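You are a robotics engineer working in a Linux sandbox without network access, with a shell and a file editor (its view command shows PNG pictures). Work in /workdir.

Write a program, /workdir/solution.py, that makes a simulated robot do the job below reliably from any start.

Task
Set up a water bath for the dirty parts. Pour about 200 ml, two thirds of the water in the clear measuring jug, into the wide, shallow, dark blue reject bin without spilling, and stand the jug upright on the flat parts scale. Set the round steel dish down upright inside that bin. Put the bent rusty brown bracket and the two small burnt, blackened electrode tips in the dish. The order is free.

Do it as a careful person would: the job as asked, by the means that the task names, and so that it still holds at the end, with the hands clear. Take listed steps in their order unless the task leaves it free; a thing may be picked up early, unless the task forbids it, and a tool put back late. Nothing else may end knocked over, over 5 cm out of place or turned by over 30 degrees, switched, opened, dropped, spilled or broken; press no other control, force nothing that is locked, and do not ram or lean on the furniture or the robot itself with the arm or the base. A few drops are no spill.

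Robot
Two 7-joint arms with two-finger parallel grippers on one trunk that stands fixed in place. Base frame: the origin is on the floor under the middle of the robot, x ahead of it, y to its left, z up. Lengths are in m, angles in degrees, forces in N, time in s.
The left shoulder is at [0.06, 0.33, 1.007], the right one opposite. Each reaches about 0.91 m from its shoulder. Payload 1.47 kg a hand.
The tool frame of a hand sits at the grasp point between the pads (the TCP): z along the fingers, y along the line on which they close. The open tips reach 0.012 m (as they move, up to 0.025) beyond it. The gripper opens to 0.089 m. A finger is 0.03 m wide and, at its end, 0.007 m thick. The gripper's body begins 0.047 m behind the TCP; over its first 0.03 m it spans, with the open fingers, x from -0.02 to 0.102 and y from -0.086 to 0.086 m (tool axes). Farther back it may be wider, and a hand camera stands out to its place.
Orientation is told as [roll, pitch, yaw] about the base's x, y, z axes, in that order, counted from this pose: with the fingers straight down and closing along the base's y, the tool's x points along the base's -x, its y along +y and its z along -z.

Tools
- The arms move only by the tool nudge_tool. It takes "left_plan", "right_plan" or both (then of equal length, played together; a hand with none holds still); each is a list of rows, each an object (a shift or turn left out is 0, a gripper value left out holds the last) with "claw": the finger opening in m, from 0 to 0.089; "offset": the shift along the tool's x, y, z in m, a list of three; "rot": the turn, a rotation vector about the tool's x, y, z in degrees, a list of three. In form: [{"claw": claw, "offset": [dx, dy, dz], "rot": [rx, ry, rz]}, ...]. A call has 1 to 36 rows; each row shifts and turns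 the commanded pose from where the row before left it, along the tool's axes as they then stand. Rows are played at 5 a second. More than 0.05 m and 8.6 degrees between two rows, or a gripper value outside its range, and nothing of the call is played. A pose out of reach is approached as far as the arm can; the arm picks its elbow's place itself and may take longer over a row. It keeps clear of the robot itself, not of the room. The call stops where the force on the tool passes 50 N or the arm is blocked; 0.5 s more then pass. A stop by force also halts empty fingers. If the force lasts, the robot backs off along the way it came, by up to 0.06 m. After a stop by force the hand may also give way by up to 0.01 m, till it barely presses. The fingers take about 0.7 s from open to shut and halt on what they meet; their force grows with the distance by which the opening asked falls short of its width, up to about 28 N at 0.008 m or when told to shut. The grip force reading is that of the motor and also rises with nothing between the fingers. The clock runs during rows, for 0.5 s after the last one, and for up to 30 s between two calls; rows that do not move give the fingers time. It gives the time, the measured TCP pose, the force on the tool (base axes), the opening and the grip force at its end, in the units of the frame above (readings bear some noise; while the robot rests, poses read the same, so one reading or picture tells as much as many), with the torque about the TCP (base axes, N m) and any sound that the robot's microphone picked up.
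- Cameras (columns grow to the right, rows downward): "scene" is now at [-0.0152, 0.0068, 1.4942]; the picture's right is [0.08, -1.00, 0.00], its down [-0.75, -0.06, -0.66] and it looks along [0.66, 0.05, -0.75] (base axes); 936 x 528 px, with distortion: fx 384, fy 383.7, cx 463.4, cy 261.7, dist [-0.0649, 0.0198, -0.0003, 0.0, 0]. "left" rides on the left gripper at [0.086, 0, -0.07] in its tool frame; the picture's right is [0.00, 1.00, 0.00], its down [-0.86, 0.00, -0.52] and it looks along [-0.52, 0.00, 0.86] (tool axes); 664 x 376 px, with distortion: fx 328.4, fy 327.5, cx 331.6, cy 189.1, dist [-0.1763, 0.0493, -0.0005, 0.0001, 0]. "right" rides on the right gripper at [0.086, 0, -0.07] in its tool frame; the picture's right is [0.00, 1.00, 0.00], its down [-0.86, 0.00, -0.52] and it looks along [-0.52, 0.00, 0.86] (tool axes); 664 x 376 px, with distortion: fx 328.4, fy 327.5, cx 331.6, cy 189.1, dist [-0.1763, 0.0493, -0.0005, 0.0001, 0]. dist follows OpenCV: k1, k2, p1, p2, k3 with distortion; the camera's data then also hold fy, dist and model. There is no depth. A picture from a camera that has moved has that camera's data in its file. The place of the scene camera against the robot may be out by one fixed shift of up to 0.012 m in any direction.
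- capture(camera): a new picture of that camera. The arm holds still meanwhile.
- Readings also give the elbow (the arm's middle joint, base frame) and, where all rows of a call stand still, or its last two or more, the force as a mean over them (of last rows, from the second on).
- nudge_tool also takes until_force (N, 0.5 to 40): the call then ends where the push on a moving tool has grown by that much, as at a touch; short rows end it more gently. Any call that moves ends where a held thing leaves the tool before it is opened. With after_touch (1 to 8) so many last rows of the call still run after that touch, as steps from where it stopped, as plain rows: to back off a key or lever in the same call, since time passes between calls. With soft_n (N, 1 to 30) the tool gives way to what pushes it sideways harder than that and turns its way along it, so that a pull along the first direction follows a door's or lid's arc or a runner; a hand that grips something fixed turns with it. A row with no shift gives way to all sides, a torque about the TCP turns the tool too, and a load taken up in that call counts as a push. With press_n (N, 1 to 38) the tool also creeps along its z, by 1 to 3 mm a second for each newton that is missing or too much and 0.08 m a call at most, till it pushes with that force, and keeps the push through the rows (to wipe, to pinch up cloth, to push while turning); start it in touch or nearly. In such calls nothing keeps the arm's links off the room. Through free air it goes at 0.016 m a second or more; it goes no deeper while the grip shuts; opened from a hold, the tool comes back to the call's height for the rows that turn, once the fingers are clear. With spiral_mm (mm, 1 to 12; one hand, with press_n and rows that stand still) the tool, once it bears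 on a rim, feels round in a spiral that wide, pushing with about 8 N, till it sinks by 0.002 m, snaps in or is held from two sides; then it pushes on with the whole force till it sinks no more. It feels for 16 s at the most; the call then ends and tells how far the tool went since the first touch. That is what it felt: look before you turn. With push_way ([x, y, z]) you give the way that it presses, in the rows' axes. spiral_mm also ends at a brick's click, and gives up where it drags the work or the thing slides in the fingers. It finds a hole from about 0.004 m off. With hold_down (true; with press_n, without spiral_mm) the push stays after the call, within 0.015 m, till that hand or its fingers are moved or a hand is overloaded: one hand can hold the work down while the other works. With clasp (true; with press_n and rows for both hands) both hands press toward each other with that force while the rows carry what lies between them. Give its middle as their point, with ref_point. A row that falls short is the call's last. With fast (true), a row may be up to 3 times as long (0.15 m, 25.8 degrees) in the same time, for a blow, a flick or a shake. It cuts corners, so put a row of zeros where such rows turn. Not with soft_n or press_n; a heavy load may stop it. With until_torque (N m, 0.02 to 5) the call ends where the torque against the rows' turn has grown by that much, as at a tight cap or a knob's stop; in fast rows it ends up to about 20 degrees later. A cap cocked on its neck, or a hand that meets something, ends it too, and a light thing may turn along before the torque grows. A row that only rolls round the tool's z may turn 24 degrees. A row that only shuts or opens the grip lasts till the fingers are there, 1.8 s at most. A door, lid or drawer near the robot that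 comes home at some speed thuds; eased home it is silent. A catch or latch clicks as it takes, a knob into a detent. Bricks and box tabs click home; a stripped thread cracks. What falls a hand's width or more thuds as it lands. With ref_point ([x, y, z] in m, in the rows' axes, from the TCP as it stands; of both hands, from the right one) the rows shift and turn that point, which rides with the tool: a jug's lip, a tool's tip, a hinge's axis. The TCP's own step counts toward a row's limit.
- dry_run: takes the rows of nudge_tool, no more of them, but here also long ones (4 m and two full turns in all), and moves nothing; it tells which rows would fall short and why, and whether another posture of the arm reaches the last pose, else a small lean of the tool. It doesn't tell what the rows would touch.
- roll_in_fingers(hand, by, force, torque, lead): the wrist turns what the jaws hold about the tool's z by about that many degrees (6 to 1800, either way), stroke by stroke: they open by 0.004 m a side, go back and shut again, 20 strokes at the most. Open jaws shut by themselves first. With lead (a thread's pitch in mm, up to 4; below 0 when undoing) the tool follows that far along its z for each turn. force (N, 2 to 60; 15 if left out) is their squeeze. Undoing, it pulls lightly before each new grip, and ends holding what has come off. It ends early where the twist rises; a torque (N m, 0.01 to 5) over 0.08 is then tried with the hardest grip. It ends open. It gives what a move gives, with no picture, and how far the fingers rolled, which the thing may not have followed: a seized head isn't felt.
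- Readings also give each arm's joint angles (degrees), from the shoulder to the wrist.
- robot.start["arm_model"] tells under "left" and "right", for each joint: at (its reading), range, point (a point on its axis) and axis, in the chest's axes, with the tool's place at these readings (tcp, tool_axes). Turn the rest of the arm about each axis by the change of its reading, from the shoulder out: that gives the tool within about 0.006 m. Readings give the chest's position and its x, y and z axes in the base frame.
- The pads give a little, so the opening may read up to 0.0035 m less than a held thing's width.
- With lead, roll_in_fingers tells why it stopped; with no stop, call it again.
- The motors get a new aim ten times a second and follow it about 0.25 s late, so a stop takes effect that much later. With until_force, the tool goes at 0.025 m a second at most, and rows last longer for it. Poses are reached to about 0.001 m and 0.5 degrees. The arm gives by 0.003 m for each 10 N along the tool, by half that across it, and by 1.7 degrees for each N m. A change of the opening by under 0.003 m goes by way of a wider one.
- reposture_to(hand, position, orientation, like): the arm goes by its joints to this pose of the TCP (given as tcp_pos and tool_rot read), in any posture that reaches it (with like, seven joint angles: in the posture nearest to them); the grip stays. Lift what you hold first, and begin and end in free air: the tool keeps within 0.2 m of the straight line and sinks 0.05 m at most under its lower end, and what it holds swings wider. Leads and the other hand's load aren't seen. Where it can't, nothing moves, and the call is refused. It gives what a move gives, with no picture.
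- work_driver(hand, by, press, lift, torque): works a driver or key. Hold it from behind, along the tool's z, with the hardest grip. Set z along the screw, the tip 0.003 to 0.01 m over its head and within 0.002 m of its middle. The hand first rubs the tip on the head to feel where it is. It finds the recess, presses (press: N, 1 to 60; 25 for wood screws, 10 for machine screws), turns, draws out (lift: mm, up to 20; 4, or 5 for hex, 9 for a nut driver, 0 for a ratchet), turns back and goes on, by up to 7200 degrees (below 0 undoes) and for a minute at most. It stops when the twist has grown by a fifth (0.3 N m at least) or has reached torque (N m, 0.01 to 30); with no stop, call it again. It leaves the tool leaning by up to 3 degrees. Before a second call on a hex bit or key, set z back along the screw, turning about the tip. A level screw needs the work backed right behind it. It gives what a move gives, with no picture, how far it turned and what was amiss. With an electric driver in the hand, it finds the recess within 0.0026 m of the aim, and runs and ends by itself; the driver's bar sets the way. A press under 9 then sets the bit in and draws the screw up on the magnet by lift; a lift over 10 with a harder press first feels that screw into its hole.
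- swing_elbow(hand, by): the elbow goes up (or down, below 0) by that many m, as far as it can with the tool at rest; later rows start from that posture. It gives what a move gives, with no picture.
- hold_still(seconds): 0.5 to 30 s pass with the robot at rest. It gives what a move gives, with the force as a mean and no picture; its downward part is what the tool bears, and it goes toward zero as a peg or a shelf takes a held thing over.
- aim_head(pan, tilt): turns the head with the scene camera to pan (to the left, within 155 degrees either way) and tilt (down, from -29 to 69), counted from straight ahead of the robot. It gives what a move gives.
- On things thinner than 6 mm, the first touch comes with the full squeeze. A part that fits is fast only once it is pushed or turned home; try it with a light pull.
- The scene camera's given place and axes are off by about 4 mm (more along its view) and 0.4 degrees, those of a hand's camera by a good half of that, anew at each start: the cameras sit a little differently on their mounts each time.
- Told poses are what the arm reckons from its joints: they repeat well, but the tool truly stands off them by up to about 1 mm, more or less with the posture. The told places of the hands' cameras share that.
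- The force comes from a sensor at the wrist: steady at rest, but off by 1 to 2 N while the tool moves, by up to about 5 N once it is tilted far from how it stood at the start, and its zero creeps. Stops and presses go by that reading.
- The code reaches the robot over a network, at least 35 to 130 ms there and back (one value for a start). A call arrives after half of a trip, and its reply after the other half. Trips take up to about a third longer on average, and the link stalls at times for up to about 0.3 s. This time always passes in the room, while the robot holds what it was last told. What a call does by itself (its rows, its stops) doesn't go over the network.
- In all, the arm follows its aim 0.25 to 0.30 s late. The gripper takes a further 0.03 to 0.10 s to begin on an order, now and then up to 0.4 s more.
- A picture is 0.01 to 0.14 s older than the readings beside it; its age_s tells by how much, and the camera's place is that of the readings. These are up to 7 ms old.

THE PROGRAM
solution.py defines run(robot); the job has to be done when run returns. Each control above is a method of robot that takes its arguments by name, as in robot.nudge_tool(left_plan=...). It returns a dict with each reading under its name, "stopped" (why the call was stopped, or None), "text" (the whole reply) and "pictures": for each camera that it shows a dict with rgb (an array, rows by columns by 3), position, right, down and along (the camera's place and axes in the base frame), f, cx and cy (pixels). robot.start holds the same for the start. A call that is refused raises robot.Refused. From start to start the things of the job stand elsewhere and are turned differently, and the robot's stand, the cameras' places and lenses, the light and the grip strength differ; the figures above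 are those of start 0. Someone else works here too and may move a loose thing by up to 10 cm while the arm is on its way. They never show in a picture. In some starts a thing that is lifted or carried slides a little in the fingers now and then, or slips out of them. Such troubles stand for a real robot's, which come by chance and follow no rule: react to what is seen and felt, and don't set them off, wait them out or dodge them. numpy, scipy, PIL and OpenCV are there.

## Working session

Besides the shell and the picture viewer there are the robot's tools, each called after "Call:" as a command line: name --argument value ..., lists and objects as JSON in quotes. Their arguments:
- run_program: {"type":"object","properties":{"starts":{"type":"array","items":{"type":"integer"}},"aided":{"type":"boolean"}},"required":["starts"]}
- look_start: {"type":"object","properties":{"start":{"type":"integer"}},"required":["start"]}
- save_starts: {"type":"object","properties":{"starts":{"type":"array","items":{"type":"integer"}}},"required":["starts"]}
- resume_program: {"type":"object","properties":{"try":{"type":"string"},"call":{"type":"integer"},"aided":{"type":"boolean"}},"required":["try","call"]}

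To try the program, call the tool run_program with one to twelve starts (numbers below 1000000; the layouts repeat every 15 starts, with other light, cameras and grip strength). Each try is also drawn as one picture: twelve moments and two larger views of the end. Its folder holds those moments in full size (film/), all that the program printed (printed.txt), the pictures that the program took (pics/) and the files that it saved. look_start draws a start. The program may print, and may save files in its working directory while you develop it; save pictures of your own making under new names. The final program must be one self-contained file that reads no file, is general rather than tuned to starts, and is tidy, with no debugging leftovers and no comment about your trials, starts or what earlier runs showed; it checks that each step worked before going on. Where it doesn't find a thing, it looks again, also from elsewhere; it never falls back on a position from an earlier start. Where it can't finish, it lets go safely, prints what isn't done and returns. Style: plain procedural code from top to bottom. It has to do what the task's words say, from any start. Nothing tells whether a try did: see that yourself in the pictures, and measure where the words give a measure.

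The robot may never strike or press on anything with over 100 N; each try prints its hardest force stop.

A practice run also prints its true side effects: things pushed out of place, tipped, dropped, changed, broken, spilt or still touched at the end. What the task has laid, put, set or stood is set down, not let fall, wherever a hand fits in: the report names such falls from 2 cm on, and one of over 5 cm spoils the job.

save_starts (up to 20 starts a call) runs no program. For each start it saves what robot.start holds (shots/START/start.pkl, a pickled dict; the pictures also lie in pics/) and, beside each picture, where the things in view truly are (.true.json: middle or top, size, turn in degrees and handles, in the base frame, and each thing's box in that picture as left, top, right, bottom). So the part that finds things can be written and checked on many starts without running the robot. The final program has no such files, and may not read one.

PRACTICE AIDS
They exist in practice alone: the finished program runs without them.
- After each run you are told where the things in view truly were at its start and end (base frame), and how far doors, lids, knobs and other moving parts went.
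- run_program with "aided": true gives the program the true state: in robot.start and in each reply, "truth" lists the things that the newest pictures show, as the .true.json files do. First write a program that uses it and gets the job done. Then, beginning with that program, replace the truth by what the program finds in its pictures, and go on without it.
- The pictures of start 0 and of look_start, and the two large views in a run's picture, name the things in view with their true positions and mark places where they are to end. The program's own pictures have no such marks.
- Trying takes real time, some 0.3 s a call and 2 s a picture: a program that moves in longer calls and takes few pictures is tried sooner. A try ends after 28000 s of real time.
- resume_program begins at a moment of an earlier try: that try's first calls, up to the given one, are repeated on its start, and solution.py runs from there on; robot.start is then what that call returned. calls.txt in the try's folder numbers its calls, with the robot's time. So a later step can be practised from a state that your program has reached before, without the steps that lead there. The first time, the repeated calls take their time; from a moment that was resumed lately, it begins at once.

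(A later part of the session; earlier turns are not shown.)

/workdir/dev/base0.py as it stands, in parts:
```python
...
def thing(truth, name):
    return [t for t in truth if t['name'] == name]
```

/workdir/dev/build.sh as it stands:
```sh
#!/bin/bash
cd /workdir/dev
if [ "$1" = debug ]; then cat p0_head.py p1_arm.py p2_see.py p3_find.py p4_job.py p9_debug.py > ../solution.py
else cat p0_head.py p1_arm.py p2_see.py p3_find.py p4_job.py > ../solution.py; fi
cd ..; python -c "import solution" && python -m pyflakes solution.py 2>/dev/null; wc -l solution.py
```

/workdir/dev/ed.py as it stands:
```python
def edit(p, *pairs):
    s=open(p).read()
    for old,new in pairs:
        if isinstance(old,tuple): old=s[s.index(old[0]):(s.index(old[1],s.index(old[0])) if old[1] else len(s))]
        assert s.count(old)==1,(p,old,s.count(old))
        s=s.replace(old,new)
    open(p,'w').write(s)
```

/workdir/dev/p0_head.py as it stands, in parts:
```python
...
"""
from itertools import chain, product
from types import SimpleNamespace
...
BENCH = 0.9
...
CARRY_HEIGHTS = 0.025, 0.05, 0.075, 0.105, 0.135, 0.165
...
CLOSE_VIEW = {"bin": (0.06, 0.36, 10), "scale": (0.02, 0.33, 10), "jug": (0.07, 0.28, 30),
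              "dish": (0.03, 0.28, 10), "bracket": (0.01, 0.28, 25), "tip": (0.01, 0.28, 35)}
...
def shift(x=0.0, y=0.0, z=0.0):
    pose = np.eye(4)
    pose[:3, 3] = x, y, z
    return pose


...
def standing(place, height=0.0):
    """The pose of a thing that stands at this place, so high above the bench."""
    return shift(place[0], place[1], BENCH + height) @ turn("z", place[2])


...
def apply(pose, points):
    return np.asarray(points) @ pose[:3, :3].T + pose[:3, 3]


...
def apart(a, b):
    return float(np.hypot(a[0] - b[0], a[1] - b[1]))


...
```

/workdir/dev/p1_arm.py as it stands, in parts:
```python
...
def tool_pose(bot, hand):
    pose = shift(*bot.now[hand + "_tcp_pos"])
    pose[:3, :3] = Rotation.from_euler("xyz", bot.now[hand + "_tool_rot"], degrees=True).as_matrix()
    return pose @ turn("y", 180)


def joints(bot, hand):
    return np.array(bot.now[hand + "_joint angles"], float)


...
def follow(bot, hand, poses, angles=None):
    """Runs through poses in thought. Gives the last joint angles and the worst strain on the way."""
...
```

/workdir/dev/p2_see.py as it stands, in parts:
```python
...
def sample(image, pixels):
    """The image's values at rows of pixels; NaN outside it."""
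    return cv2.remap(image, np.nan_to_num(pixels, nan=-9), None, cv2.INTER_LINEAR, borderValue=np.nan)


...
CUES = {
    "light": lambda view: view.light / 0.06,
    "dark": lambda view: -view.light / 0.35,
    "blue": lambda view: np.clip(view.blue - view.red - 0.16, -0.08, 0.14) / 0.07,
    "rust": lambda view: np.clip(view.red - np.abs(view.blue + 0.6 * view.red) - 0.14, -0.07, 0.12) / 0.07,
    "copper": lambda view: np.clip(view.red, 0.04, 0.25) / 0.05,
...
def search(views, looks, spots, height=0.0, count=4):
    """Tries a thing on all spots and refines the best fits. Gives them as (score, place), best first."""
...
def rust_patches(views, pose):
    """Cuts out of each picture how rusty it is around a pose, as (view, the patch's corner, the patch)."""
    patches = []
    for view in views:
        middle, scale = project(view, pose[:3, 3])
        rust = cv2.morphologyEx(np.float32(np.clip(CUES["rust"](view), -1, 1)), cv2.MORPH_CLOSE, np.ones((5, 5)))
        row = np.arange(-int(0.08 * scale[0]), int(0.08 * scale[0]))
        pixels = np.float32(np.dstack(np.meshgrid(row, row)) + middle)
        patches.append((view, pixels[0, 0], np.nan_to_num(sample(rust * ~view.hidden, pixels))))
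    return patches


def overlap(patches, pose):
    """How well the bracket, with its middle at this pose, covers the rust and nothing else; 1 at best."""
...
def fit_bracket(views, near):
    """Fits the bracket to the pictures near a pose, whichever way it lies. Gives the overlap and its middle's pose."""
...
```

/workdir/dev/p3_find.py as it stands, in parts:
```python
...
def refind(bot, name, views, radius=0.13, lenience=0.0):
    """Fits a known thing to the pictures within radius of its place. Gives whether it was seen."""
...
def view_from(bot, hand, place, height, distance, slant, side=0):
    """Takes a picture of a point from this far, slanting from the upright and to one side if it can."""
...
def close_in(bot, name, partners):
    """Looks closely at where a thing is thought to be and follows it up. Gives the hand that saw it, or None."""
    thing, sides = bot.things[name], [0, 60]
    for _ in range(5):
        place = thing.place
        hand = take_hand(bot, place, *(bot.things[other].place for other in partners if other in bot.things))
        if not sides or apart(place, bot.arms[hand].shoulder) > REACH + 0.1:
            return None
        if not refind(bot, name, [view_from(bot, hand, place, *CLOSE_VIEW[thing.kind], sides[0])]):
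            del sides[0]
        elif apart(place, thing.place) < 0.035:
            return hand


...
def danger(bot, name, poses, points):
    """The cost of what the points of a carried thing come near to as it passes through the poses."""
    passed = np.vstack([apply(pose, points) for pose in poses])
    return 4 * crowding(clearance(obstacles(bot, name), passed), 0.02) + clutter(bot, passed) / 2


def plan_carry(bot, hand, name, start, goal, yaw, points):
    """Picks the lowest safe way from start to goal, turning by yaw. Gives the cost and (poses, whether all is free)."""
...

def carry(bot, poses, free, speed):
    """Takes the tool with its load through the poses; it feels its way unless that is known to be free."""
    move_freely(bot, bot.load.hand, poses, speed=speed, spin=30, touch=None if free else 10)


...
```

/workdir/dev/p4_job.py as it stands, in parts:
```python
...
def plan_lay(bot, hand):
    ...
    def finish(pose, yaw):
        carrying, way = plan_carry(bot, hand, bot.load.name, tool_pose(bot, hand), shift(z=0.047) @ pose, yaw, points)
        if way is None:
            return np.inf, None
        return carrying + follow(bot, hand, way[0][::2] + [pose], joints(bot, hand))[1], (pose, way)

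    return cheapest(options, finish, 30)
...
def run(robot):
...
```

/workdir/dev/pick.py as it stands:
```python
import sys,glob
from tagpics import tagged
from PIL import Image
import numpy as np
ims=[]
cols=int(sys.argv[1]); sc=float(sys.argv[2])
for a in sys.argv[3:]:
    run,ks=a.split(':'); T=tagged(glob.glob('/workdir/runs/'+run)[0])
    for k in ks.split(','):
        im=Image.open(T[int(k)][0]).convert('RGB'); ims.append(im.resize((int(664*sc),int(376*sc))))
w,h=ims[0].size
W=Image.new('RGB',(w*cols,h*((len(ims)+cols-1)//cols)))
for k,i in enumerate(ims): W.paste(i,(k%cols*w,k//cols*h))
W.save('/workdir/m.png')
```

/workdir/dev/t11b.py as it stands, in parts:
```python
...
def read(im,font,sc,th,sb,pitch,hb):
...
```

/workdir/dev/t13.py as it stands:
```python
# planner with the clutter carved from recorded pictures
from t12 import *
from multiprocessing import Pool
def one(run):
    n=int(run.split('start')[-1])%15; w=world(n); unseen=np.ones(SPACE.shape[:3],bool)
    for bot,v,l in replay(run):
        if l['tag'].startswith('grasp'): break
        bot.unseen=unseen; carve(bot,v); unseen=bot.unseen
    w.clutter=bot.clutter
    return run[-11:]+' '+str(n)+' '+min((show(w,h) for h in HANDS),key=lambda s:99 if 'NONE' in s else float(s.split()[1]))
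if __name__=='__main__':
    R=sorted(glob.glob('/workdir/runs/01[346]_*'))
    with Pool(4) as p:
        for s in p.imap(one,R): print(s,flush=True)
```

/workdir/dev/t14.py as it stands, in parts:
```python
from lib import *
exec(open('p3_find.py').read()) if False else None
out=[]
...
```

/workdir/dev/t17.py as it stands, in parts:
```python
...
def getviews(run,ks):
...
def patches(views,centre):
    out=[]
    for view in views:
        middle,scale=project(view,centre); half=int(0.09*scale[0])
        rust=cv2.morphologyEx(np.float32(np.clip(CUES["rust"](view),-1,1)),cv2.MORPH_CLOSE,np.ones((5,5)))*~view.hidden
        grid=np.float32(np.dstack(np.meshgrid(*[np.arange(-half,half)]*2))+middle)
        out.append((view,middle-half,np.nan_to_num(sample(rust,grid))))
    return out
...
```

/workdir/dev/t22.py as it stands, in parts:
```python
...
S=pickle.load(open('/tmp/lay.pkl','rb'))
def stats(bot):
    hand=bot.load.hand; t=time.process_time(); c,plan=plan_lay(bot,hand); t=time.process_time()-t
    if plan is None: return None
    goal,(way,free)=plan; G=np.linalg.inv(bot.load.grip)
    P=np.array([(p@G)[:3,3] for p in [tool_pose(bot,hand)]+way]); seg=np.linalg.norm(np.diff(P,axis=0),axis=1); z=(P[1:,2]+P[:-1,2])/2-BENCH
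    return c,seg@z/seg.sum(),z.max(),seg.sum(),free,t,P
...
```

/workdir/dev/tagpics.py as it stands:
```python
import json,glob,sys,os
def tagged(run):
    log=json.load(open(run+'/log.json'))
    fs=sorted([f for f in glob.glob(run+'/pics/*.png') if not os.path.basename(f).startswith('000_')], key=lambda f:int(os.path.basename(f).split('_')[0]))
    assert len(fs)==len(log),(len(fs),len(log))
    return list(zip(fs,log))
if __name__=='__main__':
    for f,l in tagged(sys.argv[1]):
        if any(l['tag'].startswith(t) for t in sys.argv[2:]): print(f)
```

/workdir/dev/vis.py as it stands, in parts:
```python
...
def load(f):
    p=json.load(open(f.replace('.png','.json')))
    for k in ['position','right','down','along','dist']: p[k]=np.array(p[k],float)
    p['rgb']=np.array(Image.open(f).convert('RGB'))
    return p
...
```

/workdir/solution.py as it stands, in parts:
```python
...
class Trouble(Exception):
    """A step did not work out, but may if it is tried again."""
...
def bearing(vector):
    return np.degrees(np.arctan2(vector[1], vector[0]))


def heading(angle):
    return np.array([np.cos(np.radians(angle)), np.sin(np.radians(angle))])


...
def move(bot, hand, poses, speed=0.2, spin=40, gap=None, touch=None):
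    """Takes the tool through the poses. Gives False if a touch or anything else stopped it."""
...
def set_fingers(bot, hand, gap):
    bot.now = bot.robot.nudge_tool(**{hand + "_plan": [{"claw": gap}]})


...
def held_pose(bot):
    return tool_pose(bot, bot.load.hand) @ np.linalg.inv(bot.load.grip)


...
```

```bash
cd /workdir/dev; python - <<'E'
from ed import edit
edit('p0_head.py',('from itertools import chain, product','from itertools import chain, product, takewhile'))
edit('p3_find.py',('''def carry(bot, poses, free, speed):''','''def kept_low(bot, poses, points):
    """A carry with its first stretch brought down close to the bench, as far as nothing is near there."""
    low = (shift(z=BENCH + CARRY_HEIGHTS[0] - apply(pose, points)[:, 2].min()) @ pose for pose in poses[:-1])
    low = list(takewhile(lambda pose: danger(bot, bot.load.name, [pose], points) < 0.1, low))
    return low + poses[max(0, len(low) - 1):]


def carry(bot, poses, free, speed):'''))
edit('p4_job.py',('''        carrying, way = plan_carry(bot, hand, bot.load.name, tool_pose(bot, hand), shift(z=0.047) @ pose, yaw, points)
        if way is None:
            return np.inf, None
        return carrying + follow(bot, hand, way[0][::2] + [pose], joints(bot, hand))[1], (pose, way)
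''','''        carrying, plan = plan_carry(bot, hand, bot.load.name, tool_pose(bot, hand), shift(z=0.047) @ pose, yaw, points)
        if plan is None:
            return np.inf, None
        way = kept_low(bot, plan[0], points)
        return carrying + follow(bot, hand, way[::2] + [pose], joints(bot, hand))[1], (pose, (way, plan[1]))
'''))
E
cat > t23.py <<'E'
from t22 import *
for b in S[::3]:
    r=stats(b); P=r[6]; print(b.run[-3:],b.load.name[:7],'dist %.2f'%apart(P[0],P[-1]),' '.join('%d'%(1000*(z-BENCH)) for z in P[:,2]),r[4])
E
python t23.py; python t22.py
```

```text
t58 bracket dist 0.40 0 50 75 75 75 75 75 76 76 76 77 77 77 77 78 78 78 64 True
t60 bracket dist 0.18 0 25 25 26 76 77 78 79 80 81 82 68 True
t61 bracket dist 0.32 0 50 135 135 135 136 136 136 137 137 138 138 114 89 64 True
t62 bracket dist 0.20 0 50 105 106 107 108 110 111 112 90 68 False
t63 bracket dist 0.24 0 50 74 75 76 77 78 79 80 81 82 68 True
t65 bracket dist 0.19 0 25 25 26 76 77 78 80 81 82 68 True
t66 bracket dist 0.23 0 50 75 75 76 77 78 79 80 81 82 68 True
t67 bracket dist 0.21 0 50 105 105 105 106 107 107 108 108 86 64 True
t68 bracket dist 0.28 0 50 50 51 53 55 57 59 61 63 64 66 68 68 True
t71 bracket dist 0.15 0 50 74 75 76 76 77 78 78 64 True
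t72 bracket dist 0.29 0 50 74 75 75 76 76 76 77 77 77 78 78 64 True
105 bracket dist 0.20 0 50 74 76 77 78 79 80 81 82 68 True
106 bracket dist 0.32 0 50 135 135 135 136 136 137 137 137 138 138 114 89 64 True
107 bracket dist 0.20 0 50 104 106 107 108 110 111 112 90 68 True
108 bracket dist 0.24 0 50 74 75 76 77 78 79 80 81 82 68 True
109 bracket dist 0.18 0 25 25 26 76 77 78 80 81 82 68 True
110 bracket dist 0.23 0 50 164 166 167 168 170 171 172 146 120 94 68 True
111 bracket dist 0.23 0 50 74 75 76 77 78 79 80 81 82 68 True
112 first t dist 0.40 0 25 25 25 25 25 25 25 25 25 25 25 25 57 58 59 60 61 61 True
114 first t dist 0.16 0 25 25 75 75 75 75 75 75 75 61 True
59 of 59 cost 1.83 mean z 0.060 max z 0.081 length 0.35 free 0.95 time 0.7
```

```bash
cd /workdir/dev; sed -i 's/^CARRY_HEIGHTS = .*/CARRY_HEIGHTS = 0.025, 0.044, 0.062, 0.085, 0.11, 0.135, 0.165/' p0_head.py; python t23.py | cut -c1-110; python t22.py; cat t12.py
```

```text
t58 bracket dist 0.40 0 50 61 62 62 62 62 63 63 63 64 64 64 64 65 65 65 64 True
t60 bracket dist 0.18 0 25 25 26 63 64 65 67 68 69 68 True
t61 bracket dist 0.32 0 50 135 135 135 136 136 136 137 137 138 138 114 89 64 True
t62 bracket dist 0.20 0 50 109 111 112 113 115 116 117 93 68 True
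t63 bracket dist 0.24 0 50 61 62 63 64 65 66 67 68 69 68 True
t65 bracket dist 0.19 0 25 25 26 63 64 65 66 67 68 69 68 True
t66 bracket dist 0.22 0 50 84 86 87 88 89 90 91 92 68 True
t67 bracket dist 0.21 0 50 109 110 110 111 112 112 113 113 89 64 True
t68 bracket dist 0.28 0 50 61 62 63 64 65 65 66 67 68 68 69 68 False
t71 bracket dist 0.17 0 50 61 62 63 63 64 65 65 64 True
t72 bracket dist 0.28 0 50 85 85 85 86 86 86 87 87 87 88 88 64 False
105 bracket dist 0.20 0 50 84 86 87 88 89 90 91 92 68 True
106 bracket dist 0.32 0 50 135 135 135 136 136 137 137 137 138 138 114 89 64 True
107 bracket dist 0.20 0 50 109 111 112 113 115 116 117 93 68 True
108 bracket dist 0.24 0 50 61 62 63 64 65 66 67 68 69 68 True
109 bracket dist 0.18 0 25 25 26 63 64 65 67 68 69 68 True
110 bracket dist 0.23 0 50 164 166 167 168 170 171 172 146 120 94 68 True
111 bracket dist 0.23 0 50 84 85 86 87 88 89 90 91 92 68 True
112 first t dist 0.40 0 25 25 25 25 25 25 25 25 25 25 25 25 61 61 61 61 61 61 True
114 first t dist 0.16 0 25 25 61 61 61 61 61 61 61 61 True
59 of 59 cost 1.70 mean z 0.055 max z 0.073 length 0.33 free 0.97 time 0.7
from t2 import *
def show(bot,h):
    t=time.time(); c,grip=plan_jug_grip(bot,h); t=time.time()-t
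    if grip is None: return f"{h[0]} NONE {t:.1f}s"
    jug=bot.things['jug']; base=standing(jug.place,jug.height)
    ang,tk=follow(bot,h,approach(bot,h,base@grip))
    cp,(spot,skew,(poses,free),ready)=plan_pour(bot,h,pouring_ways(bot,h,base),grip,ang)
    tp=tipping(spot,skew,np.linspace(0,POUR_TILT,9))
    cs,pl=plan_stand(bot,h,tp[0],grip,ready); p2,f2=pl[1] if pl else ([np.eye(4)]*2,None)
    room=clearance(obstacles(bot,'jug'),np.vstack([apply(p,outline('jug')) for p in tp]))
    st=follow(bot,h,[p@grip for p in tp],ready)[1]
    return f"{h[0]} {c:.2f} pour {cp:.2f} h {poses[1][2,3]-BENCH:.3f} {free} spot {place_of(np.linalg.inv(standing(bot.things['bin'].place))@spot)} skew {skew} room {room:.3f} strain {st:.2f} | stand {cs:.2f} h {p2[1][2,3]-BENCH:.3f} {f2} {t:.1f}s"
if __name__=='__main__':
  for n in range(15):
    bot=world(n); [print(n,show(bot,h),flush=True) for h in HANDS]
```

```bash
cd /workdir/dev; python - <<'E'
from ed import edit
edit('p3_find.py',('''        if not refind(bot, name, [view_from(bot, hand, place, *CLOSE_VIEW[thing.kind], sides[0])]):
            del sides[0]
''','''        try:
            seen = refind(bot, name, [view_from(bot, hand, place, *CLOSE_VIEW[thing.kind], sides[0])])
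        except Trouble:
            seen = False
        if not seen:
            del sides[0]
'''))
E
sed -i 's/Pool(4)/Pool(2)/' t13.py; timeout 550 python t13.py | cut -c1-170
```

```text
013_start22 7 r 0.46 pour 0.46 h 0.025 True spot [0.105 0.    0.   ] skew 0 room 0.026 strain 0.00 | stand 0.00 h 0.025 True 4.6s
013_start27 12 r 0.96 pour 0.62 h 0.025 True spot [ 0.105  0.    -0.   ] skew 30 room 0.020 strain 0.00 | stand 0.19 h 0.025 True 3.9s
013_start30 0 r 1.48 pour 0.54 h 0.025 True spot [ -0.04   -0.045 -90.   ] skew 15 room 0.023 strain 0.00 | stand 0.64 h 0.025 False 5.1s
013_start32 2 r 1.34 pour 0.84 h 0.025 True spot [ 0.08   0.045 90.   ] skew 15 room 0.023 strain 0.00 | stand 0.00 h 0.025 True 4.3s
013_start33 3 r 0.45 pour 0.45 h 0.025 True spot [ -0.04   -0.045 -90.   ] skew 15 room 0.023 strain 0.00 | stand 0.00 h 0.025 True 2.5s
013_start34 4 r 2.24 pour 1.94 h 0.025 True spot [ 0.08   0.045 90.   ] skew 30 room 0.020 strain 0.21 | stand 0.00 h 0.025 True 1.3s
013_start35 5 r 1.05 pour 0.54 h 0.025 True spot [ -0.08   -0.045 -90.   ] skew 15 room 0.023 strain 0.00 | stand 0.01 h 0.025 True 6.2s
013_start36 6 r 0.87 pour 0.71 h 0.025 True spot [ -0.105   0.    180.   ] skew 30 room 0.020 strain 0.00 | stand 0.01 h 0.025 True 3.2s
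014_start28 13 r 0.92 pour 0.46 h 0.025 True spot [ -0.105   0.    180.   ] skew 0 room 0.026 strain 0.00 | stand 0.28 h 0.044 True 4.8s
014_start37 7 r 0.46 pour 0.46 h 0.025 True spot [0.105 0.    0.   ] skew 0 room 0.026 strain 0.00 | stand 0.00 h 0.025 True 3.8s
014_start38 8 r 0.50 pour 0.49 h 0.025 True spot [0.105 0.    0.   ] skew 15 room 0.023 strain 0.00 | stand 0.01 h 0.025 True 2.1s
014_start39 9 l 3.18 pour 0.52 h 0.025 True spot [  0.     -0.045 -90.   ] skew 0 room 0.026 strain 0.00 | stand inf h -0.900 None 2.5s
014_start40 10 r 2.24 pour 0.59 h 0.025 True spot [-0.04   0.045 90.   ] skew 0 room 0.026 strain 0.00 | stand 1.15 h 0.025 False 11.1s
014_start41 11 r 0.33 pour 0.33 h 0.025 True spot [ -0.08   -0.045 -90.   ] skew 15 room 0.023 strain 0.00 | stand 0.00 h 0.025 True 0.8s
014_start42 12 r 0.96 pour 0.62 h 0.025 True spot [ 0.105  0.    -0.   ] skew 30 room 0.020 strain 0.00 | stand 0.19 h 0.025 True 4.0s
014_start49 4 r 2.24 pour 1.94 h 0.025 True spot [ 0.08   0.045 90.   ] skew 30 room 0.020 strain 0.21 | stand 0.00 h 0.025 True 1.3s
016_start39 9 l 3.18 pour 0.52 h 0.025 True spot [  0.     -0.045 -90.   ] skew 0 room 0.026 strain 0.00 | stand inf h -0.900 None 2.8s
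016_start45 0 r 0.85 pour 0.54 h 0.025 True spot [ -0.04   -0.045 -90.   ] skew 15 room 0.023 strain 0.00 | stand 0.01 h 0.025 True 3.5smultiprocessing.pool.RemoteTraceback: 
"""
Traceback (most recent call last):
  File "/workdir/dev/t13.py", line 10, in one
    return run[-11:]+' '+str(n)+' '+min((show(w,h) for h in HANDS),key=lambda s:99 if 'NONE' in s else float(s.split()[1]))
                                    ~~~^^^^^^^^^^^^^^^^^^^^^^^^^^^^^^^^^^^^^^^^^^^^^^^^^^^^^^^^^^^^^^^^^^^^^^^^^^^^^^^^^^^^
  File "/workdir/dev/t13.py", line 10, in <genexpr>
    return run[-11:]+' '+str(n)+' '+min((show(w,h) for h in HANDS),key=lambda s:99 if 'NONE' in s else float(s.split()[1]))
                                         ~~~~^^^^^
  File "/workdir/dev/t12.py", line 3, in show
    t=time.time(); c,grip=plan_jug_grip(bot,h); t=time.time()-t
                          ~~~~~~~~~~~~~^^^^^^^
  File "p4_job", line 69, in plan_jug_grip
KeyError: 'jug'
"""

The above exception was the direct cause of the following exception:

Traceback (most recent call last):
  File "/workdir/dev/t13.py", line 14, in <module>
    for s in p.imap(one,R): print(s,flush=True)
             ~~~~~~^^^^^^^
KeyError: 'jug'
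```

```bash
cd /workdir/dev; cat > p9_test.py <<'E'

# ---- TEST: skip the jug, and leave the bracket on the dish's rim once
_set_down, _done = set_down, []
def set_down(bot, goal):
    if bot.load.name == "bracket" and not _done:
        _done.append(1)
        rng = np.random.default_rng(int(abs(bot.things["dish"].place[0]) * 1e5))
        held = held_pose(bot); dish = bot.things["dish"]
        way = heading(bearing(held[:3, 0]) + rng.choice([0, 180, 0, 180, 45, 90, 135, 270]))
        aim = dish.place[:2] + way * rng.uniform(0.04, 0.065)
        move(bot, bot.load.hand, [shift(*(aim - held[:2, 3])) @ tool_pose(bot, bot.load.hand)])
        set_fingers(bot, bot.load.hand, 0.089)
        raise Trouble("TEST drop")
    return _set_down(bot, goal)
def jug_is_served(bot): return True
def dish_is_placed(bot): return True
PARTS = ("bracket",)
E
./build.sh debug; cat p9_test.py >> ../solution.py
```

```text
1609 solution.py
```

Call:
run_program --starts '[1,2,4,5,6,8]' --aided true

```text
start 1: the program ran to its end; ended at 127 s after 75 calls; force stops 0; side effects: none; picture: runs/025_start1/film.png
truly, at the start (base frame, m): measuring jug middle [0.68, 0.274, 0.972], turned -122.0 degrees; blue reject bin middle [0.426, 0.493, 0.95], turned -24.0 degrees; parts scale pan top [0.783, 0.124, 0.918], turned 135.0 degrees; steel parts dish middle [0.223, 0.668, 0.921], turned 135.0 degrees; reject bin top [0.426, 0.493, 0.904], turned -24.0 degrees; bent rusty bracket middle [0.266, 0.967, 0.911], turned -10.0 degrees; burnt electrode tip middle [0.132, 0.814, 0.909], turned 32.0 degrees
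truly, at the end (base frame, m): measuring jug middle [0.68, 0.274, 0.972], turned -122.0 degrees; blue reject bin middle [0.426, 0.493, 0.95], turned -24.0 degrees; parts scale pan top [0.783, 0.124, 0.918], turned 135.0 degrees; steel parts dish middle [0.223, 0.668, 0.921], turned 135.0 degrees; reject bin top [0.426, 0.493, 0.904], turned -24.0 degrees; bent rusty bracket middle [0.231, 0.687, 0.925], turned -12.0 degrees; burnt electrode tip middle [-0.014, 0.734, 0.909], turned -115.0 degrees; burnt electrode tip middle [0.132, 0.814, 0.909], turned 32.0 degrees
Trouble: TEST drop.
The water bath is set up.
clock 127.1 pictures 17 water 300

start 2: the program ran to its end; ended at 121 s after 69 calls; force stops 0; side effects: none; picture: runs/025_start2/film.png
truly, at the start (base frame, m): measuring jug middle [0.58, -0.247, 0.972], turned 168.0 degrees; blue reject bin middle [0.671, 0.101, 0.95], turned 110.0 degrees; parts scale pan top [0.642, -0.43, 0.918], turned 90.0 degrees; steel parts dish middle [0.63, 0.35, 0.921], turned 90.0 degrees; reject bin top [0.671, 0.101, 0.904], turned 110.0 degrees; bent rusty bracket middle [0.817, 0.386, 0.911], turned 47.0 degrees; burnt electrode tip middle [0.702, 0.45, 0.909], turned 10.0 degrees; burnt electrode tip middle [0.641, 0.666, 0.909], turned 142.0 degrees
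truly, at the end (base frame, m): measuring jug middle [0.58, -0.247, 0.972], turned 168.0 degrees; blue reject bin middle [0.671, 0.101, 0.95], turned 110.0 degrees; parts scale pan top [0.642, -0.43, 0.918], turned 90.0 degrees; steel parts dish middle [0.63, 0.35, 0.921], turned 90.0 degrees; reject bin top [0.671, 0.101, 0.904], turned 110.0 degrees; bent rusty bracket middle [0.612, 0.335, 0.934], turned 46.0 degrees; burnt electrode tip middle [0.702, 0.45, 0.909], turned 10.0 degrees; burnt electrode tip middle [0.641, 0.666, 0.909], turned 142.0 degrees
Trouble: TEST drop.
The water bath is set up.
clock 121.3 pictures 13 water 300

start 4: the program ran to its end; ended at 419 s after 259 calls; force stops 0; side effects: none; picture: runs/025_start4/film.png
truly, at the start (base frame, m): measuring jug middle [0.662, -0.104, 0.972], turned 15.0 degrees; blue reject bin middle [0.692, 0.218, 0.95], turned 89.0 degrees; parts scale pan top [0.692, -0.328, 0.918], turned 90.0 degrees; steel parts dish middle [0.613, 0.465, 0.921], turned 3.0 degrees; reject bin top [0.692, 0.218, 0.904], turned 89.0 degrees; bent rusty bracket middle [0.796, 0.459, 0.911], turned -153.0 degrees; burnt electrode tip middle [0.642, 0.581, 0.909], turned -107.0 degrees; burnt electrode tip middle [0.611, 0.762, 0.909], turned 160.0 degrees
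truly, at the end (base frame, m): measuring jug middle [0.662, -0.104, 0.972], turned 15.0 degrees; blue reject bin middle [0.692, 0.217, 0.95], turned 89.0 degrees; parts scale pan top [0.692, -0.328, 0.918], turned 90.0 degrees; steel parts dish middle [0.613, 0.465, 0.921], turned 3.0 degrees; reject bin top [0.692, 0.217, 0.904], turned 89.0 degrees; bent rusty bracket middle [0.766, 0.357, 0.911], turned -139.0 degrees; burnt electrode tip middle [0.642, 0.581, 0.909], turned -107.0 degrees; burnt electrode tip middle [0.611, 0.762, 0.909], turned 160.0 degrees
Trouble: the fingers got no hold of the bracket.
Trouble: the bracket is no longer where it was.
Trouble: the fingers got no hold of the bracket.
Trouble: it cannot be made out how the bracket lies.
Trouble: it cannot be made out how the bracket lies.
Trouble: it cannot be made out how the bracket lies.
Trouble: it cannot be made out how the bracket lies.
Trouble: it cannot be made out how the bracket lies.
Trouble: it cannot be made out how the bracket lies.
Trouble: it cannot be made out how the bracket lies.
Not done: put the bracket in the dish.
clock 419.5 pictures 47 water 300

start 5: the program ran to its end; ended at 176 s after 99 calls; force stops 0; side effects: none; picture: runs/025_start5/film.png
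truly, at the start (base frame, m): measuring jug middle [0.503, -0.261, 0.972], turned -179.0 degrees; blue reject bin middle [0.59, 0.012, 0.95], turned -96.0 degrees; parts scale pan top [0.554, -0.43, 0.918], turned 90.0 degrees; steel parts dish middle [0.614, 0.355, 0.921], turned -76.0 degrees; reject bin top [0.59, 0.012, 0.904], turned -96.0 degrees; bent rusty bracket middle [0.818, 0.421, 0.911], turned 64.0 degrees; burnt electrode tip middle [0.444, 0.364, 0.909], turned 70.0 degrees; burnt electrode tip middle [0.462, 0.671, 0.909], turned -9.0 degrees
truly, at the end (base frame, m): measuring jug middle [0.503, -0.261, 0.972], turned -179.0 degrees; blue reject bin middle [0.59, 0.012, 0.95], turned -96.0 degrees; parts scale pan top [0.554, -0.43, 0.918], turned 90.0 degrees; steel parts dish middle [0.614, 0.355, 0.921], turned -76.0 degrees; reject bin top [0.59, 0.012, 0.904], turned -96.0 degrees; bent rusty bracket middle [0.602, 0.364, 0.925], turned 67.0 degrees; burnt electrode tip middle [0.444, 0.364, 0.909], turned 70.0 degrees; burnt electrode tip middle [0.462, 0.671, 0.909], turned -9.0 degrees
Trouble: TEST drop.
The water bath is set up.
clock 175.5 pictures 18 water 300

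start 6: the program ran to its end; ended at 165 s after 93 calls; force stops 0; side effects: none; picture: runs/025_start6/film.png
truly, at the start (base frame, m): measuring jug middle [0.652, -0.186, 0.972], turned 39.0 degrees; blue reject bin middle [0.671, 0.101, 0.95], turned -4.0 degrees; parts scale pan top [0.692, -0.402, 0.918], turned 90.0 degrees; steel parts dish middle [0.673, 0.409, 0.921], turned -22.0 degrees; reject bin top [0.671, 0.101, 0.904], turned -4.0 degrees; bent rusty bracket middle [0.875, 0.327, 0.911], turned -176.0 degrees; burnt electrode tip middle [0.563, 0.717, 0.909], turned -161.0 degrees; parts scale middle [0.71, -0.402, 0.909], turned 90.0 degrees
truly, at the end (base frame, m): measuring jug middle [0.652, -0.186, 0.972], turned 39.0 degrees; blue reject bin middle [0.671, 0.101, 0.95], turned -4.0 degrees; parts scale pan top [0.692, -0.402, 0.918], turned 90.0 degrees; steel parts dish middle [0.673, 0.409, 0.921], turned -22.0 degrees; reject bin top [0.671, 0.101, 0.904], turned -4.0 degrees; bent rusty bracket middle [0.669, 0.393, 0.925], turned 176.0 degrees; burnt electrode tip middle [0.563, 0.717, 0.909], turned -161.0 degrees; burnt electrode tip middle [0.691, 0.579, 0.909], turned 6.0 degrees
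Trouble: TEST drop.
The water bath is set up.
clock 165.4 pictures 17 water 300

start 8: the program ran to its end; ended at 173 s after 90 calls; force stops 0; side effects: none; picture: runs/025_start8/film.png
truly, at the start (base frame, m): measuring jug middle [0.597, -0.309, 0.972], turned 31.0 degrees; blue reject bin middle [0.539, -0.022, 0.95], turned 180.0 degrees; parts scale pan top [0.556, -0.53, 0.918], turned 90.0 degrees; steel parts dish middle [0.414, 0.253, 0.921], turned -109.0 degrees; reject bin top [0.539, -0.022, 0.904], turned 180.0 degrees; bent rusty bracket middle [0.685, 0.325, 0.911], turned 10.0 degrees; burnt electrode tip middle [0.495, 0.455, 0.909], turned 146.0 degrees; burnt electrode tip middle [0.73, 0.498, 0.909], turned 95.0 degrees
truly, at the end (base frame, m): measuring jug middle [0.597, -0.309, 0.972], turned 31.0 degrees; blue reject bin middle [0.539, -0.022, 0.95], turned 180.0 degrees; parts scale pan top [0.556, -0.53, 0.918], turned 90.0 degrees; steel parts dish middle [0.414, 0.253, 0.921], turned -109.0 degrees; reject bin top [0.539, -0.022, 0.904], turned 180.0 degrees; bent rusty bracket middle [0.415, 0.266, 0.925], turned 3.0 degrees; burnt electrode tip middle [0.495, 0.455, 0.909], turned 146.0 degrees; burnt electrode tip middle [0.73, 0.498, 0.909], turned 95.0 degrees
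Trouble: TEST drop.
The water bath is set up.
clock 173.2 pictures 17 water 300
```

```bash
cd /workdir; head -70 runs/025_start4/trace.txt | cut -c1-190; grep -h "TILT 0\|GRASPED" runs/025_start[12568]/trace.txt | cut -c1-150
```

```text
  10.2 look #0 scene look_around<survey
  11.9 look #1 scene look_around<survey
  13.6 look #2 scene look_around<survey
  13.6    survey bin [ 0.677  0.225 -0.75 ] 11.3s
  13.6    survey scale [ 0.697 -0.318  0.75 ] 11.3s
  13.6    survey jug [ 0.635 -0.096  0.   ] 11.3s
  13.6    survey dish [0.588 0.465 0.   ] 11.3s
  13.6    survey bracket [ 0.778  0.463 28.75 ] 11.3s
  13.6    survey first tip [0.594 0.763 0.   ] 11.3s
  13.6    survey second tip [0.615 0.579 0.   ] 11.3s
  13.6 == survey () True
  13.6 == serve_jug () True
  29.4    move  off [-0.     0.     0.001] tcp [0.522 0.449 1.097] z [ 0.63  0.16 -0.76] gap 0.0888 F [-0.3, 0.2, 0.3] q [-14, -27, 0, 140, 0, 27, 0]
  29.4 look #3 left view_from<close_in
  29.4    refind dish True [0.614 0.464 0.   ] on bench err 1mm | 0.81@0 0.66@4 0.27@19 0.24@30 0.0s
  35.6    move  off [-0.    -0.001 -0.001] tcp [0.697 0.448 1.069] z [ 0.71  0.13 -0.69] gap 0.0888 F [-0.3, 0.0, 0.7] q [-11, 6, 1, 114, 0, 14, 0]
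  35.6 look #4 left view_from<close_in
  35.6    refind bracket True [ 0.798  0.457 26.25 ] on bench err 3mm yaw -1 | 0.81@0 0.60@13 0.59@1 0.56@12 0.1s
  35.6    grip opening 0.072 clutter 0.00 0.1s
  35.6    plan take the bracket: cost 0.46
  45.7    move  off [-0.     0.001 -0.003] tcp [0.795 0.456 0.993] z [ 0.45  0.22 -0.87] gap 0.072 F [-0.3, 0.0, 0.3] q [-7, 36, -1, 74, -12, 42, 26]
  45.7 look #5 left grasp<outer
  45.7    refind bracket True [ 0.795  0.457 27.5  ] on bench err 2mm yaw 0 | 0.72@0 0.63@7 0.63@14 0.48@1 0.0s
  49.2    move  off [ 0. -0.  0.] tcp [0.792 0.455 0.931] z [ 0.45  0.24 -0.86] gap 0.072 F [-0.3, 0.0, 0.4] q [-5, 38, -3, 81, -15, 34, 30]
  50.6    shut 0.0
  53.5 !! TROUBLE Trouble('the fingers got no hold of the bracket')
  61.0    move  off [-0.  0.  0.] tcp [0.548 0.449 1.097] z [ 0.64  0.15 -0.75] gap 0.0888 F [-0.1, 0.2, 0.2] q [-13, -22, -1, 136, 0, 26, 0]
  61.0 look #6 left view_from<close_in
  61.0    refind dish True [0.615 0.466 0.   ] on bench err 2mm | 0.79@0 0.32@9 0.27@20 0.23@22 0.0s
  67.2    move  off [ 0.001  0.    -0.   ] tcp [0.715 0.443 1.07 ] z [ 0.71  0.13 -0.7 ] gap 0.0888 F [-0.4, 0.3, 0.8] q [-10, 9, 0, 110, -1, 15, 1]
  67.2 look #7 left view_from<close_in
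  67.2    refind bracket True [ 0.753  0.366 36.25 ] on bench err 4mm yaw 1 | 0.64@0 0.50@11 0.45@20 0.39@12 0.0s
  74.8    move  off [ 0. -0. -0.] tcp [0.671 0.361 1.07 ] z [ 0.72  0.04 -0.7 ] gap 0.0888 F [0.0, 0.0, 0.9] q [-6, 0, 3, 122, 1, 13, 0]
  74.8 look #8 left view_from<close_in
  74.8    refind bracket True [ 0.753  0.366 35.   ] on bench err 3mm yaw 0 | 0.81@0 0.59@14 0.54@14 0.38@16 0.1s
  84.0    move  off [-0.    -0.001 -0.   ] tcp [0.688 0.279 1.053] z [ 0.5   0.66 -0.56] gap 0.0888 F [-0.3, 0.7, 0.8] q [23, 17, -3, 97, -62, 63, 102]
  84.0 look #9 left view_from<find_tilt
  95.0    move  off [-0.  0. -0.] tcp [0.679 0.446 1.053] z [ 0.56 -0.61 -0.56] gap 0.0888 F [0.2, -0.2, 0.9] q [-29, 17, 3, 97, 62, 63, -102]
  95.0 look #10 left view_from<find_tilt
  95.0    TILT 0.61 [0.752 0.369 0.926] x [ 0.745  0.288 -0.602] z [0.086 0.853 0.515] 0.5s
  95.0    grip opening 0.050 clutter 0.00 0.6s
  95.0    plan take the bracket: cost 14.19
 106.9    move  off [-0.     0.001  0.001] tcp [0.735 0.358 1.015] z [ 0.23  0.48 -0.85] gap 0.0497 F [0.8, 2.4, 3.1] q [10, 32, -5, 72, -30, 67, 8]
 106.9 look #11 left grasp<outer
 106.9    refind bracket False [ 0.753  0.366 35.   ] on bench err 3mm yaw 0 | 0.81@0 0.59@14 0.54@14 0.38@16 0.0s
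 106.9 !! TROUBLE Trouble('the bracket is no longer where it was')
 114.6    move  off [-0.001  0.     0.001] tcp [0.549 0.45  1.098] z [ 0.64  0.16 -0.75] gap 0.0888 F [-0.3, -0.2, 0.5] q [-13, -22, 0, 135, 0, 26, 0]
 114.6 look #12 left view_from<close_in
 114.6    refind dish True [0.614 0.466 0.   ] on bench err 1mm | 0.79@0 0.31@11 0.27@20 0.23@20 0.0s
 121.0    move  off [ 0.    -0.001 -0.   ] tcp [0.672 0.361 1.07 ] z [ 0.72  0.04 -0.69] gap 0.0888 F [0.2, 0.3, 1.0] q [-7, 0, 4, 122, -1, 12, 1]
 121.0 look #13 left view_from<close_in
 121.0    refind bracket True [ 0.754  0.367 35.   ] on bench err 3mm yaw 0 | 0.81@0 0.59@14 0.55@13 0.37@17 0.1s
 130.1    move  off [-0. -0. -0.] tcp [0.688 0.28  1.053] z [ 0.5   0.66 -0.56] gap 0.0888 F [-0.3, 0.4, 0.8] q [23, 17, -3, 97, -62, 63, 102]
 130.1 look #14 left view_from<find_tilt
 141.1    move  off [-0.     0.    -0.001] tcp [0.68  0.446 1.052] z [ 0.57 -0.61 -0.56] gap 0.0888 F [0.3, -0.5, 1.1] q [-29, 17, 4, 97, 62, 62, -102]
 141.1 look #15 left view_from<find_tilt
 141.1    TILT 0.63 [0.747 0.372 0.929] x [ 0.795  0.425 -0.433] z [ 0.041 -0.75  -0.66 ] 0.5s
 141.1    grip opening 0.072 clutter 0.00 0.6s
 141.1    plan take the bracket: cost 1.91
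 153.0    move  off [-0.001  0.     0.001] tcp [0.741 0.387 1.012] z [ 0.54 -0.3  -0.78] gap 0.072 F [-0.1, -0.2, 0.7] q [-14, 21, 5, 94, 35, 38, 20]
 153.0 look #16 left grasp<outer
 153.0    refind bracket True [ 0.754  0.367 35.   ] on bench err 3mm yaw 0 | 0.81@0 0.59@14 0.55@13 0.37@17 0.0s
 156.6    move the force on the tool changed by as much as w off [ 0.001 -0.001  0.006] tcp [0.743 0.386 0.952] z [ 0.54 -0.31 -0.79] gap 0.072 F [-0.5, -0.6, 1.5] q [-15, 26, 7, 97, 39, 32,
 158.0    shut 0.0
 161.0 !! TROUBLE Trouble('the fingers got no hold of the bracket')
 166.6    move  off [-0.  0. -0.] tcp [0.548 0.45  1.096] z [ 0.63  0.16 -0.76] gap 0.0888 F [-0.5, -0.1, 0.7] q [-13, -22, 0, 136, 0, 26, 0]
 166.6 look #17 left view_from<close_in
 166.6    refind dish True [0.613 0.464 0.   ] on bench err 1mm | 0.79@0 0.31@11 0.25@18 0.25@27 0.0s
 173.0    move  off [-0. -0.  0.] tcp [0.672 0.362 1.07 ] z [ 0.72  0.03 -0.69] gap 0.0888 F [-0.2, 0.0, 0.7] q [-7, 0, 4, 122, 2, 12, -2]
 173.0 look #18 left view_from<close_in
  62.4    GRASPED bracket tcp [0.259 0.969 0.93 ] z [ 0.76 -0.12 -0.64] gap 0.044 F [-2.0, -1.7, 0.9] q [-90, 47, 4, 66, 48, 80, -111]
  53.1    GRASPED bracket tcp [0.813 0.384 0.932] z [ 0.35  0.36 -0.86] gap 0.0439 F [-0.2, 0.7, 0.6] q [4, 46, -4, 64, -24, 51, 60]
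  55.8    GRASPED bracket tcp [0.816 0.415 0.929] z [ 0.36  0.74 -0.57] gap 0.0439 F [-0.1, 0.2, -0.1] q [10, 51, -8, 63, -56, 57, 98]
 130.7    TILT 0.75 [0.65  0.391 0.937] x [0.291 0.769 0.568] z [ 0.381  0.452 -0.807] 0.5s
 148.8    GRASPED bracket tcp [0.646 0.394 0.968] z [ 0.43  0.58 -0.7 ] gap 0.0452 F [-0.3, 0.4, 0.1] q [-10, 10, 14, 115, -63, 46, 114]
  53.7    GRASPED bracket tcp [0.868 0.325 0.931] z [ 0.64  0.05 -0.76] gap 0.0439 F [-0.4, 1.1, 0.6] q [3, 48, -3, 70, -4, 22, 8]
 122.6    TILT 0.94 [0.637 0.448 0.942] x [ 0.865 -0.053 -0.499] z [ 0.497 -0.054  0.866] 0.6s
 139.4    GRASPED bracket tcp [0.626 0.448 0.971] z [-0.    0.01 -1.  ] gap 0.0439 F [-0.4, -0.2, -0.2] q [-11, 21, -1, 89, 0, 70, -16]
  49.4    GRASPED bracket tcp [0.683 0.326 0.93 ] z [ 0.34  0.06 -0.94] gap 0.0437 F [0.0, -0.1, -0.1] q [2, 18, -1, 106, -6, 36, 16]
 128.5    TILT 0.84 [0.451 0.265 0.941] x [-0.911 -0.063 -0.407] z [-0.4   -0.095  0.912] 0.6s
 148.2    GRASPED bracket tcp [0.442 0.262 0.962] z [ 0.37  0.27 -0.89] gap 0.0489 F [-0.2, 0.3, 0.0] q [18, -26, 2, 149, -31, 45, 136]
```

```bash
cd /workdir/dev; python pick.py 3 0.9 '025_start4:7,8,9,10,11,13'; grep "TILT 0" ../runs/025_start4/trace.txt | cut -c1-120
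```

```text
  95.0    TILT 0.61 [0.752 0.369 0.926] x [ 0.745  0.288 -0.602] z [0.086 0.853 0.515] 0.5s
 141.1    TILT 0.63 [0.747 0.372 0.929] x [ 0.795  0.425 -0.433] z [ 0.041 -0.75  -0.66 ] 0.5s
 193.1    TILT 0.36 [0.767 0.369 0.921] x [-0.33  -0.398  0.856] z [-0.489  0.848  0.205] 0.5s
 226.7    TILT 0.33 [0.771 0.372 0.918] x [-0.255 -0.366  0.895] z [-0.219  0.923  0.316] 0.5s
 264.8    TILT 0.34 [0.766 0.367 0.923] x [-0.186 -0.338  0.922] z [-0.254  0.924  0.287] 0.6s
 299.5    TILT 0.37 [0.768 0.369 0.921] x [-0.251 -0.39   0.886] z [-0.345  0.891  0.294] 0.6s
 334.6    TILT 0.36 [0.767 0.368 0.923] x [-0.219 -0.363  0.906] z [-0.32   0.904  0.284] 0.6s
 371.6    TILT 0.35 [0.768 0.37  0.917] x [-0.281 -0.362  0.889] z [-0.557  0.816  0.156] 0.5s
 406.4    TILT 0.37 [0.767 0.37  0.921] x [-0.244 -0.408  0.88 ] z [-0.35   0.883  0.313] 0.6s
```

View /workdir/m.png

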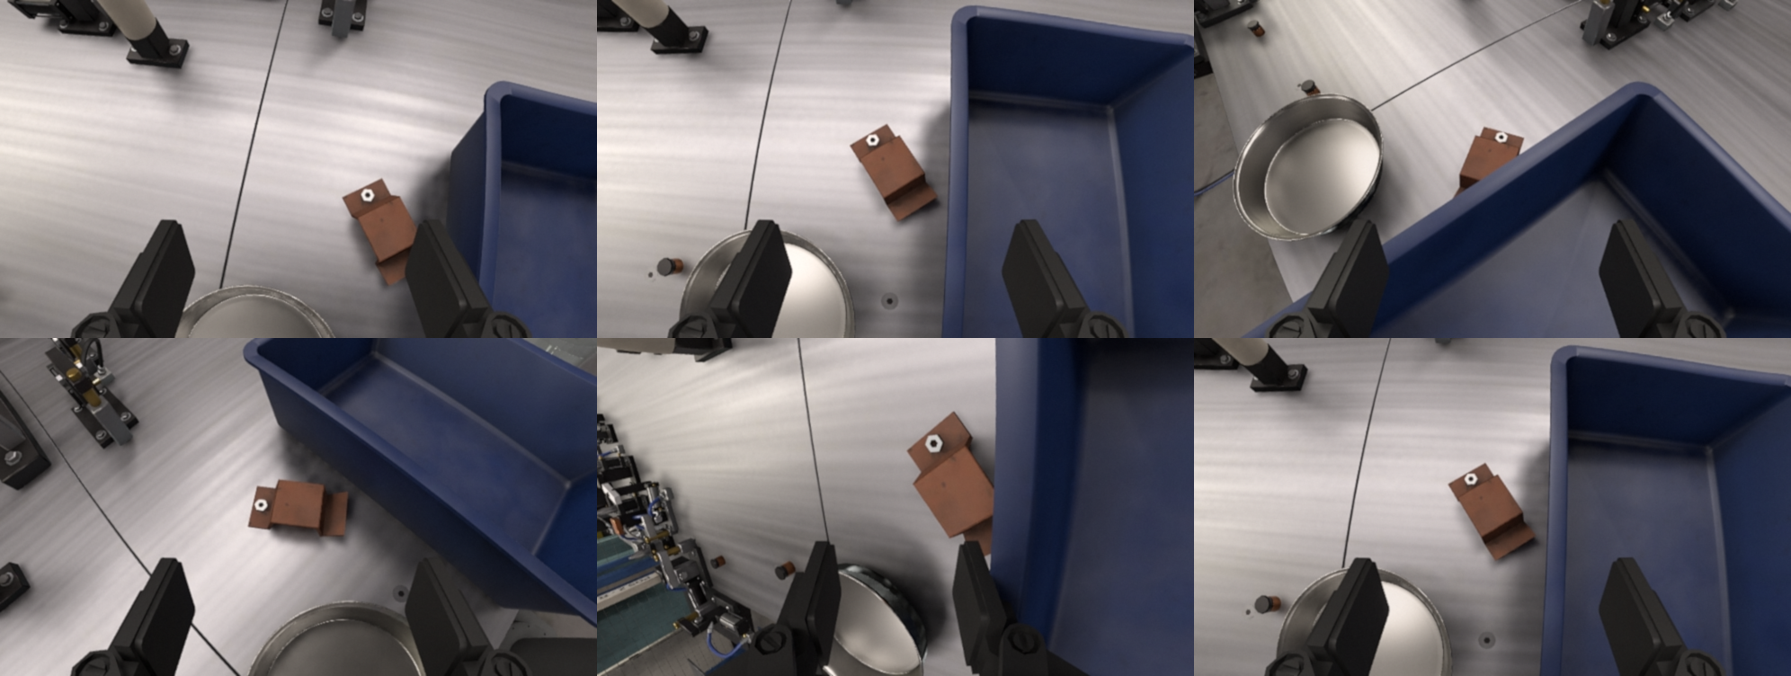

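```bash
cd /workdir/dev; python - <<'E'
from ed import edit
edit('p2_see.py',('''    """Cuts out of each picture how rusty it is around a pose, as (view, the patch's corner, the patch)."""
''','''    """Cuts out of each picture how rusty it is around a pose, as (view, the patch's corner, the patch).

    What the robot or the bin may hide counts neither for nor against."""
'''),('''        patches.append((view, pixels[0, 0], np.nan_to_num(sample(rust * ~view.hidden, pixels))))
''','''        rust[view.hidden | (CUES["blue"](view) > 0)] = 0
        patches.append((view, pixels[0, 0], np.nan_to_num(sample(rust, pixels))))
'''))
E
cat > t24.py <<'E'
from t17 import getviews
from t2 import *
import re
for run in ['025_start4','025_start5','025_start6','025_start8']:
    L=open(f'/workdir/runs/{run}/trace.txt').read().split('\n'); n=0
    for i,l in enumerate(L):
        if 'TILT 0' in l and n<3:
            n+=1; k=int(re.search(r'#(\d+)',L[i-1])[1]); r=[x for x in L[:i] if 'refind bracket True' in x][-1]
            place=np.array(re.search(r'\[(.*?)\]',r)[1].split(),float); V=getviews(run,(k-2,k-1,k)); flat=standing(place,0.011)
            s,p=fit_bracket(V,standing(place,0.02))
            print(run,r.split('|')[1][:8],'flat %.2f free %.2f'%(overlap(rust_patches(V,flat),flat),s),p[:3,3],p[:3,2])
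E
python t24.py
```

```text
025_start4  0.81@0  flat 0.85 free 0.90 [0.752 0.368 0.911] [0.016 0.092 0.996]
025_start4  0.81@0  flat 0.83 free 0.90 [0.752 0.368 0.912] [0.04  0.068 0.997]
025_start4  0.77@0  flat 0.77 free 0.84 [0.766 0.355 0.911] [0.029 0.03  0.999]
025_start5  0.56@0  flat 0.58 free 0.79 [0.647 0.386 0.942] [-0.278 -0.491  0.826]
025_start6  0.48@0  flat 0.40 free 0.94 [0.637 0.448 0.942] [ 0.503 -0.065  0.862]
025_start8  0.51@0  flat 0.58 free 0.84 [0.451 0.265 0.942] [-0.417 -0.117  0.901]
```

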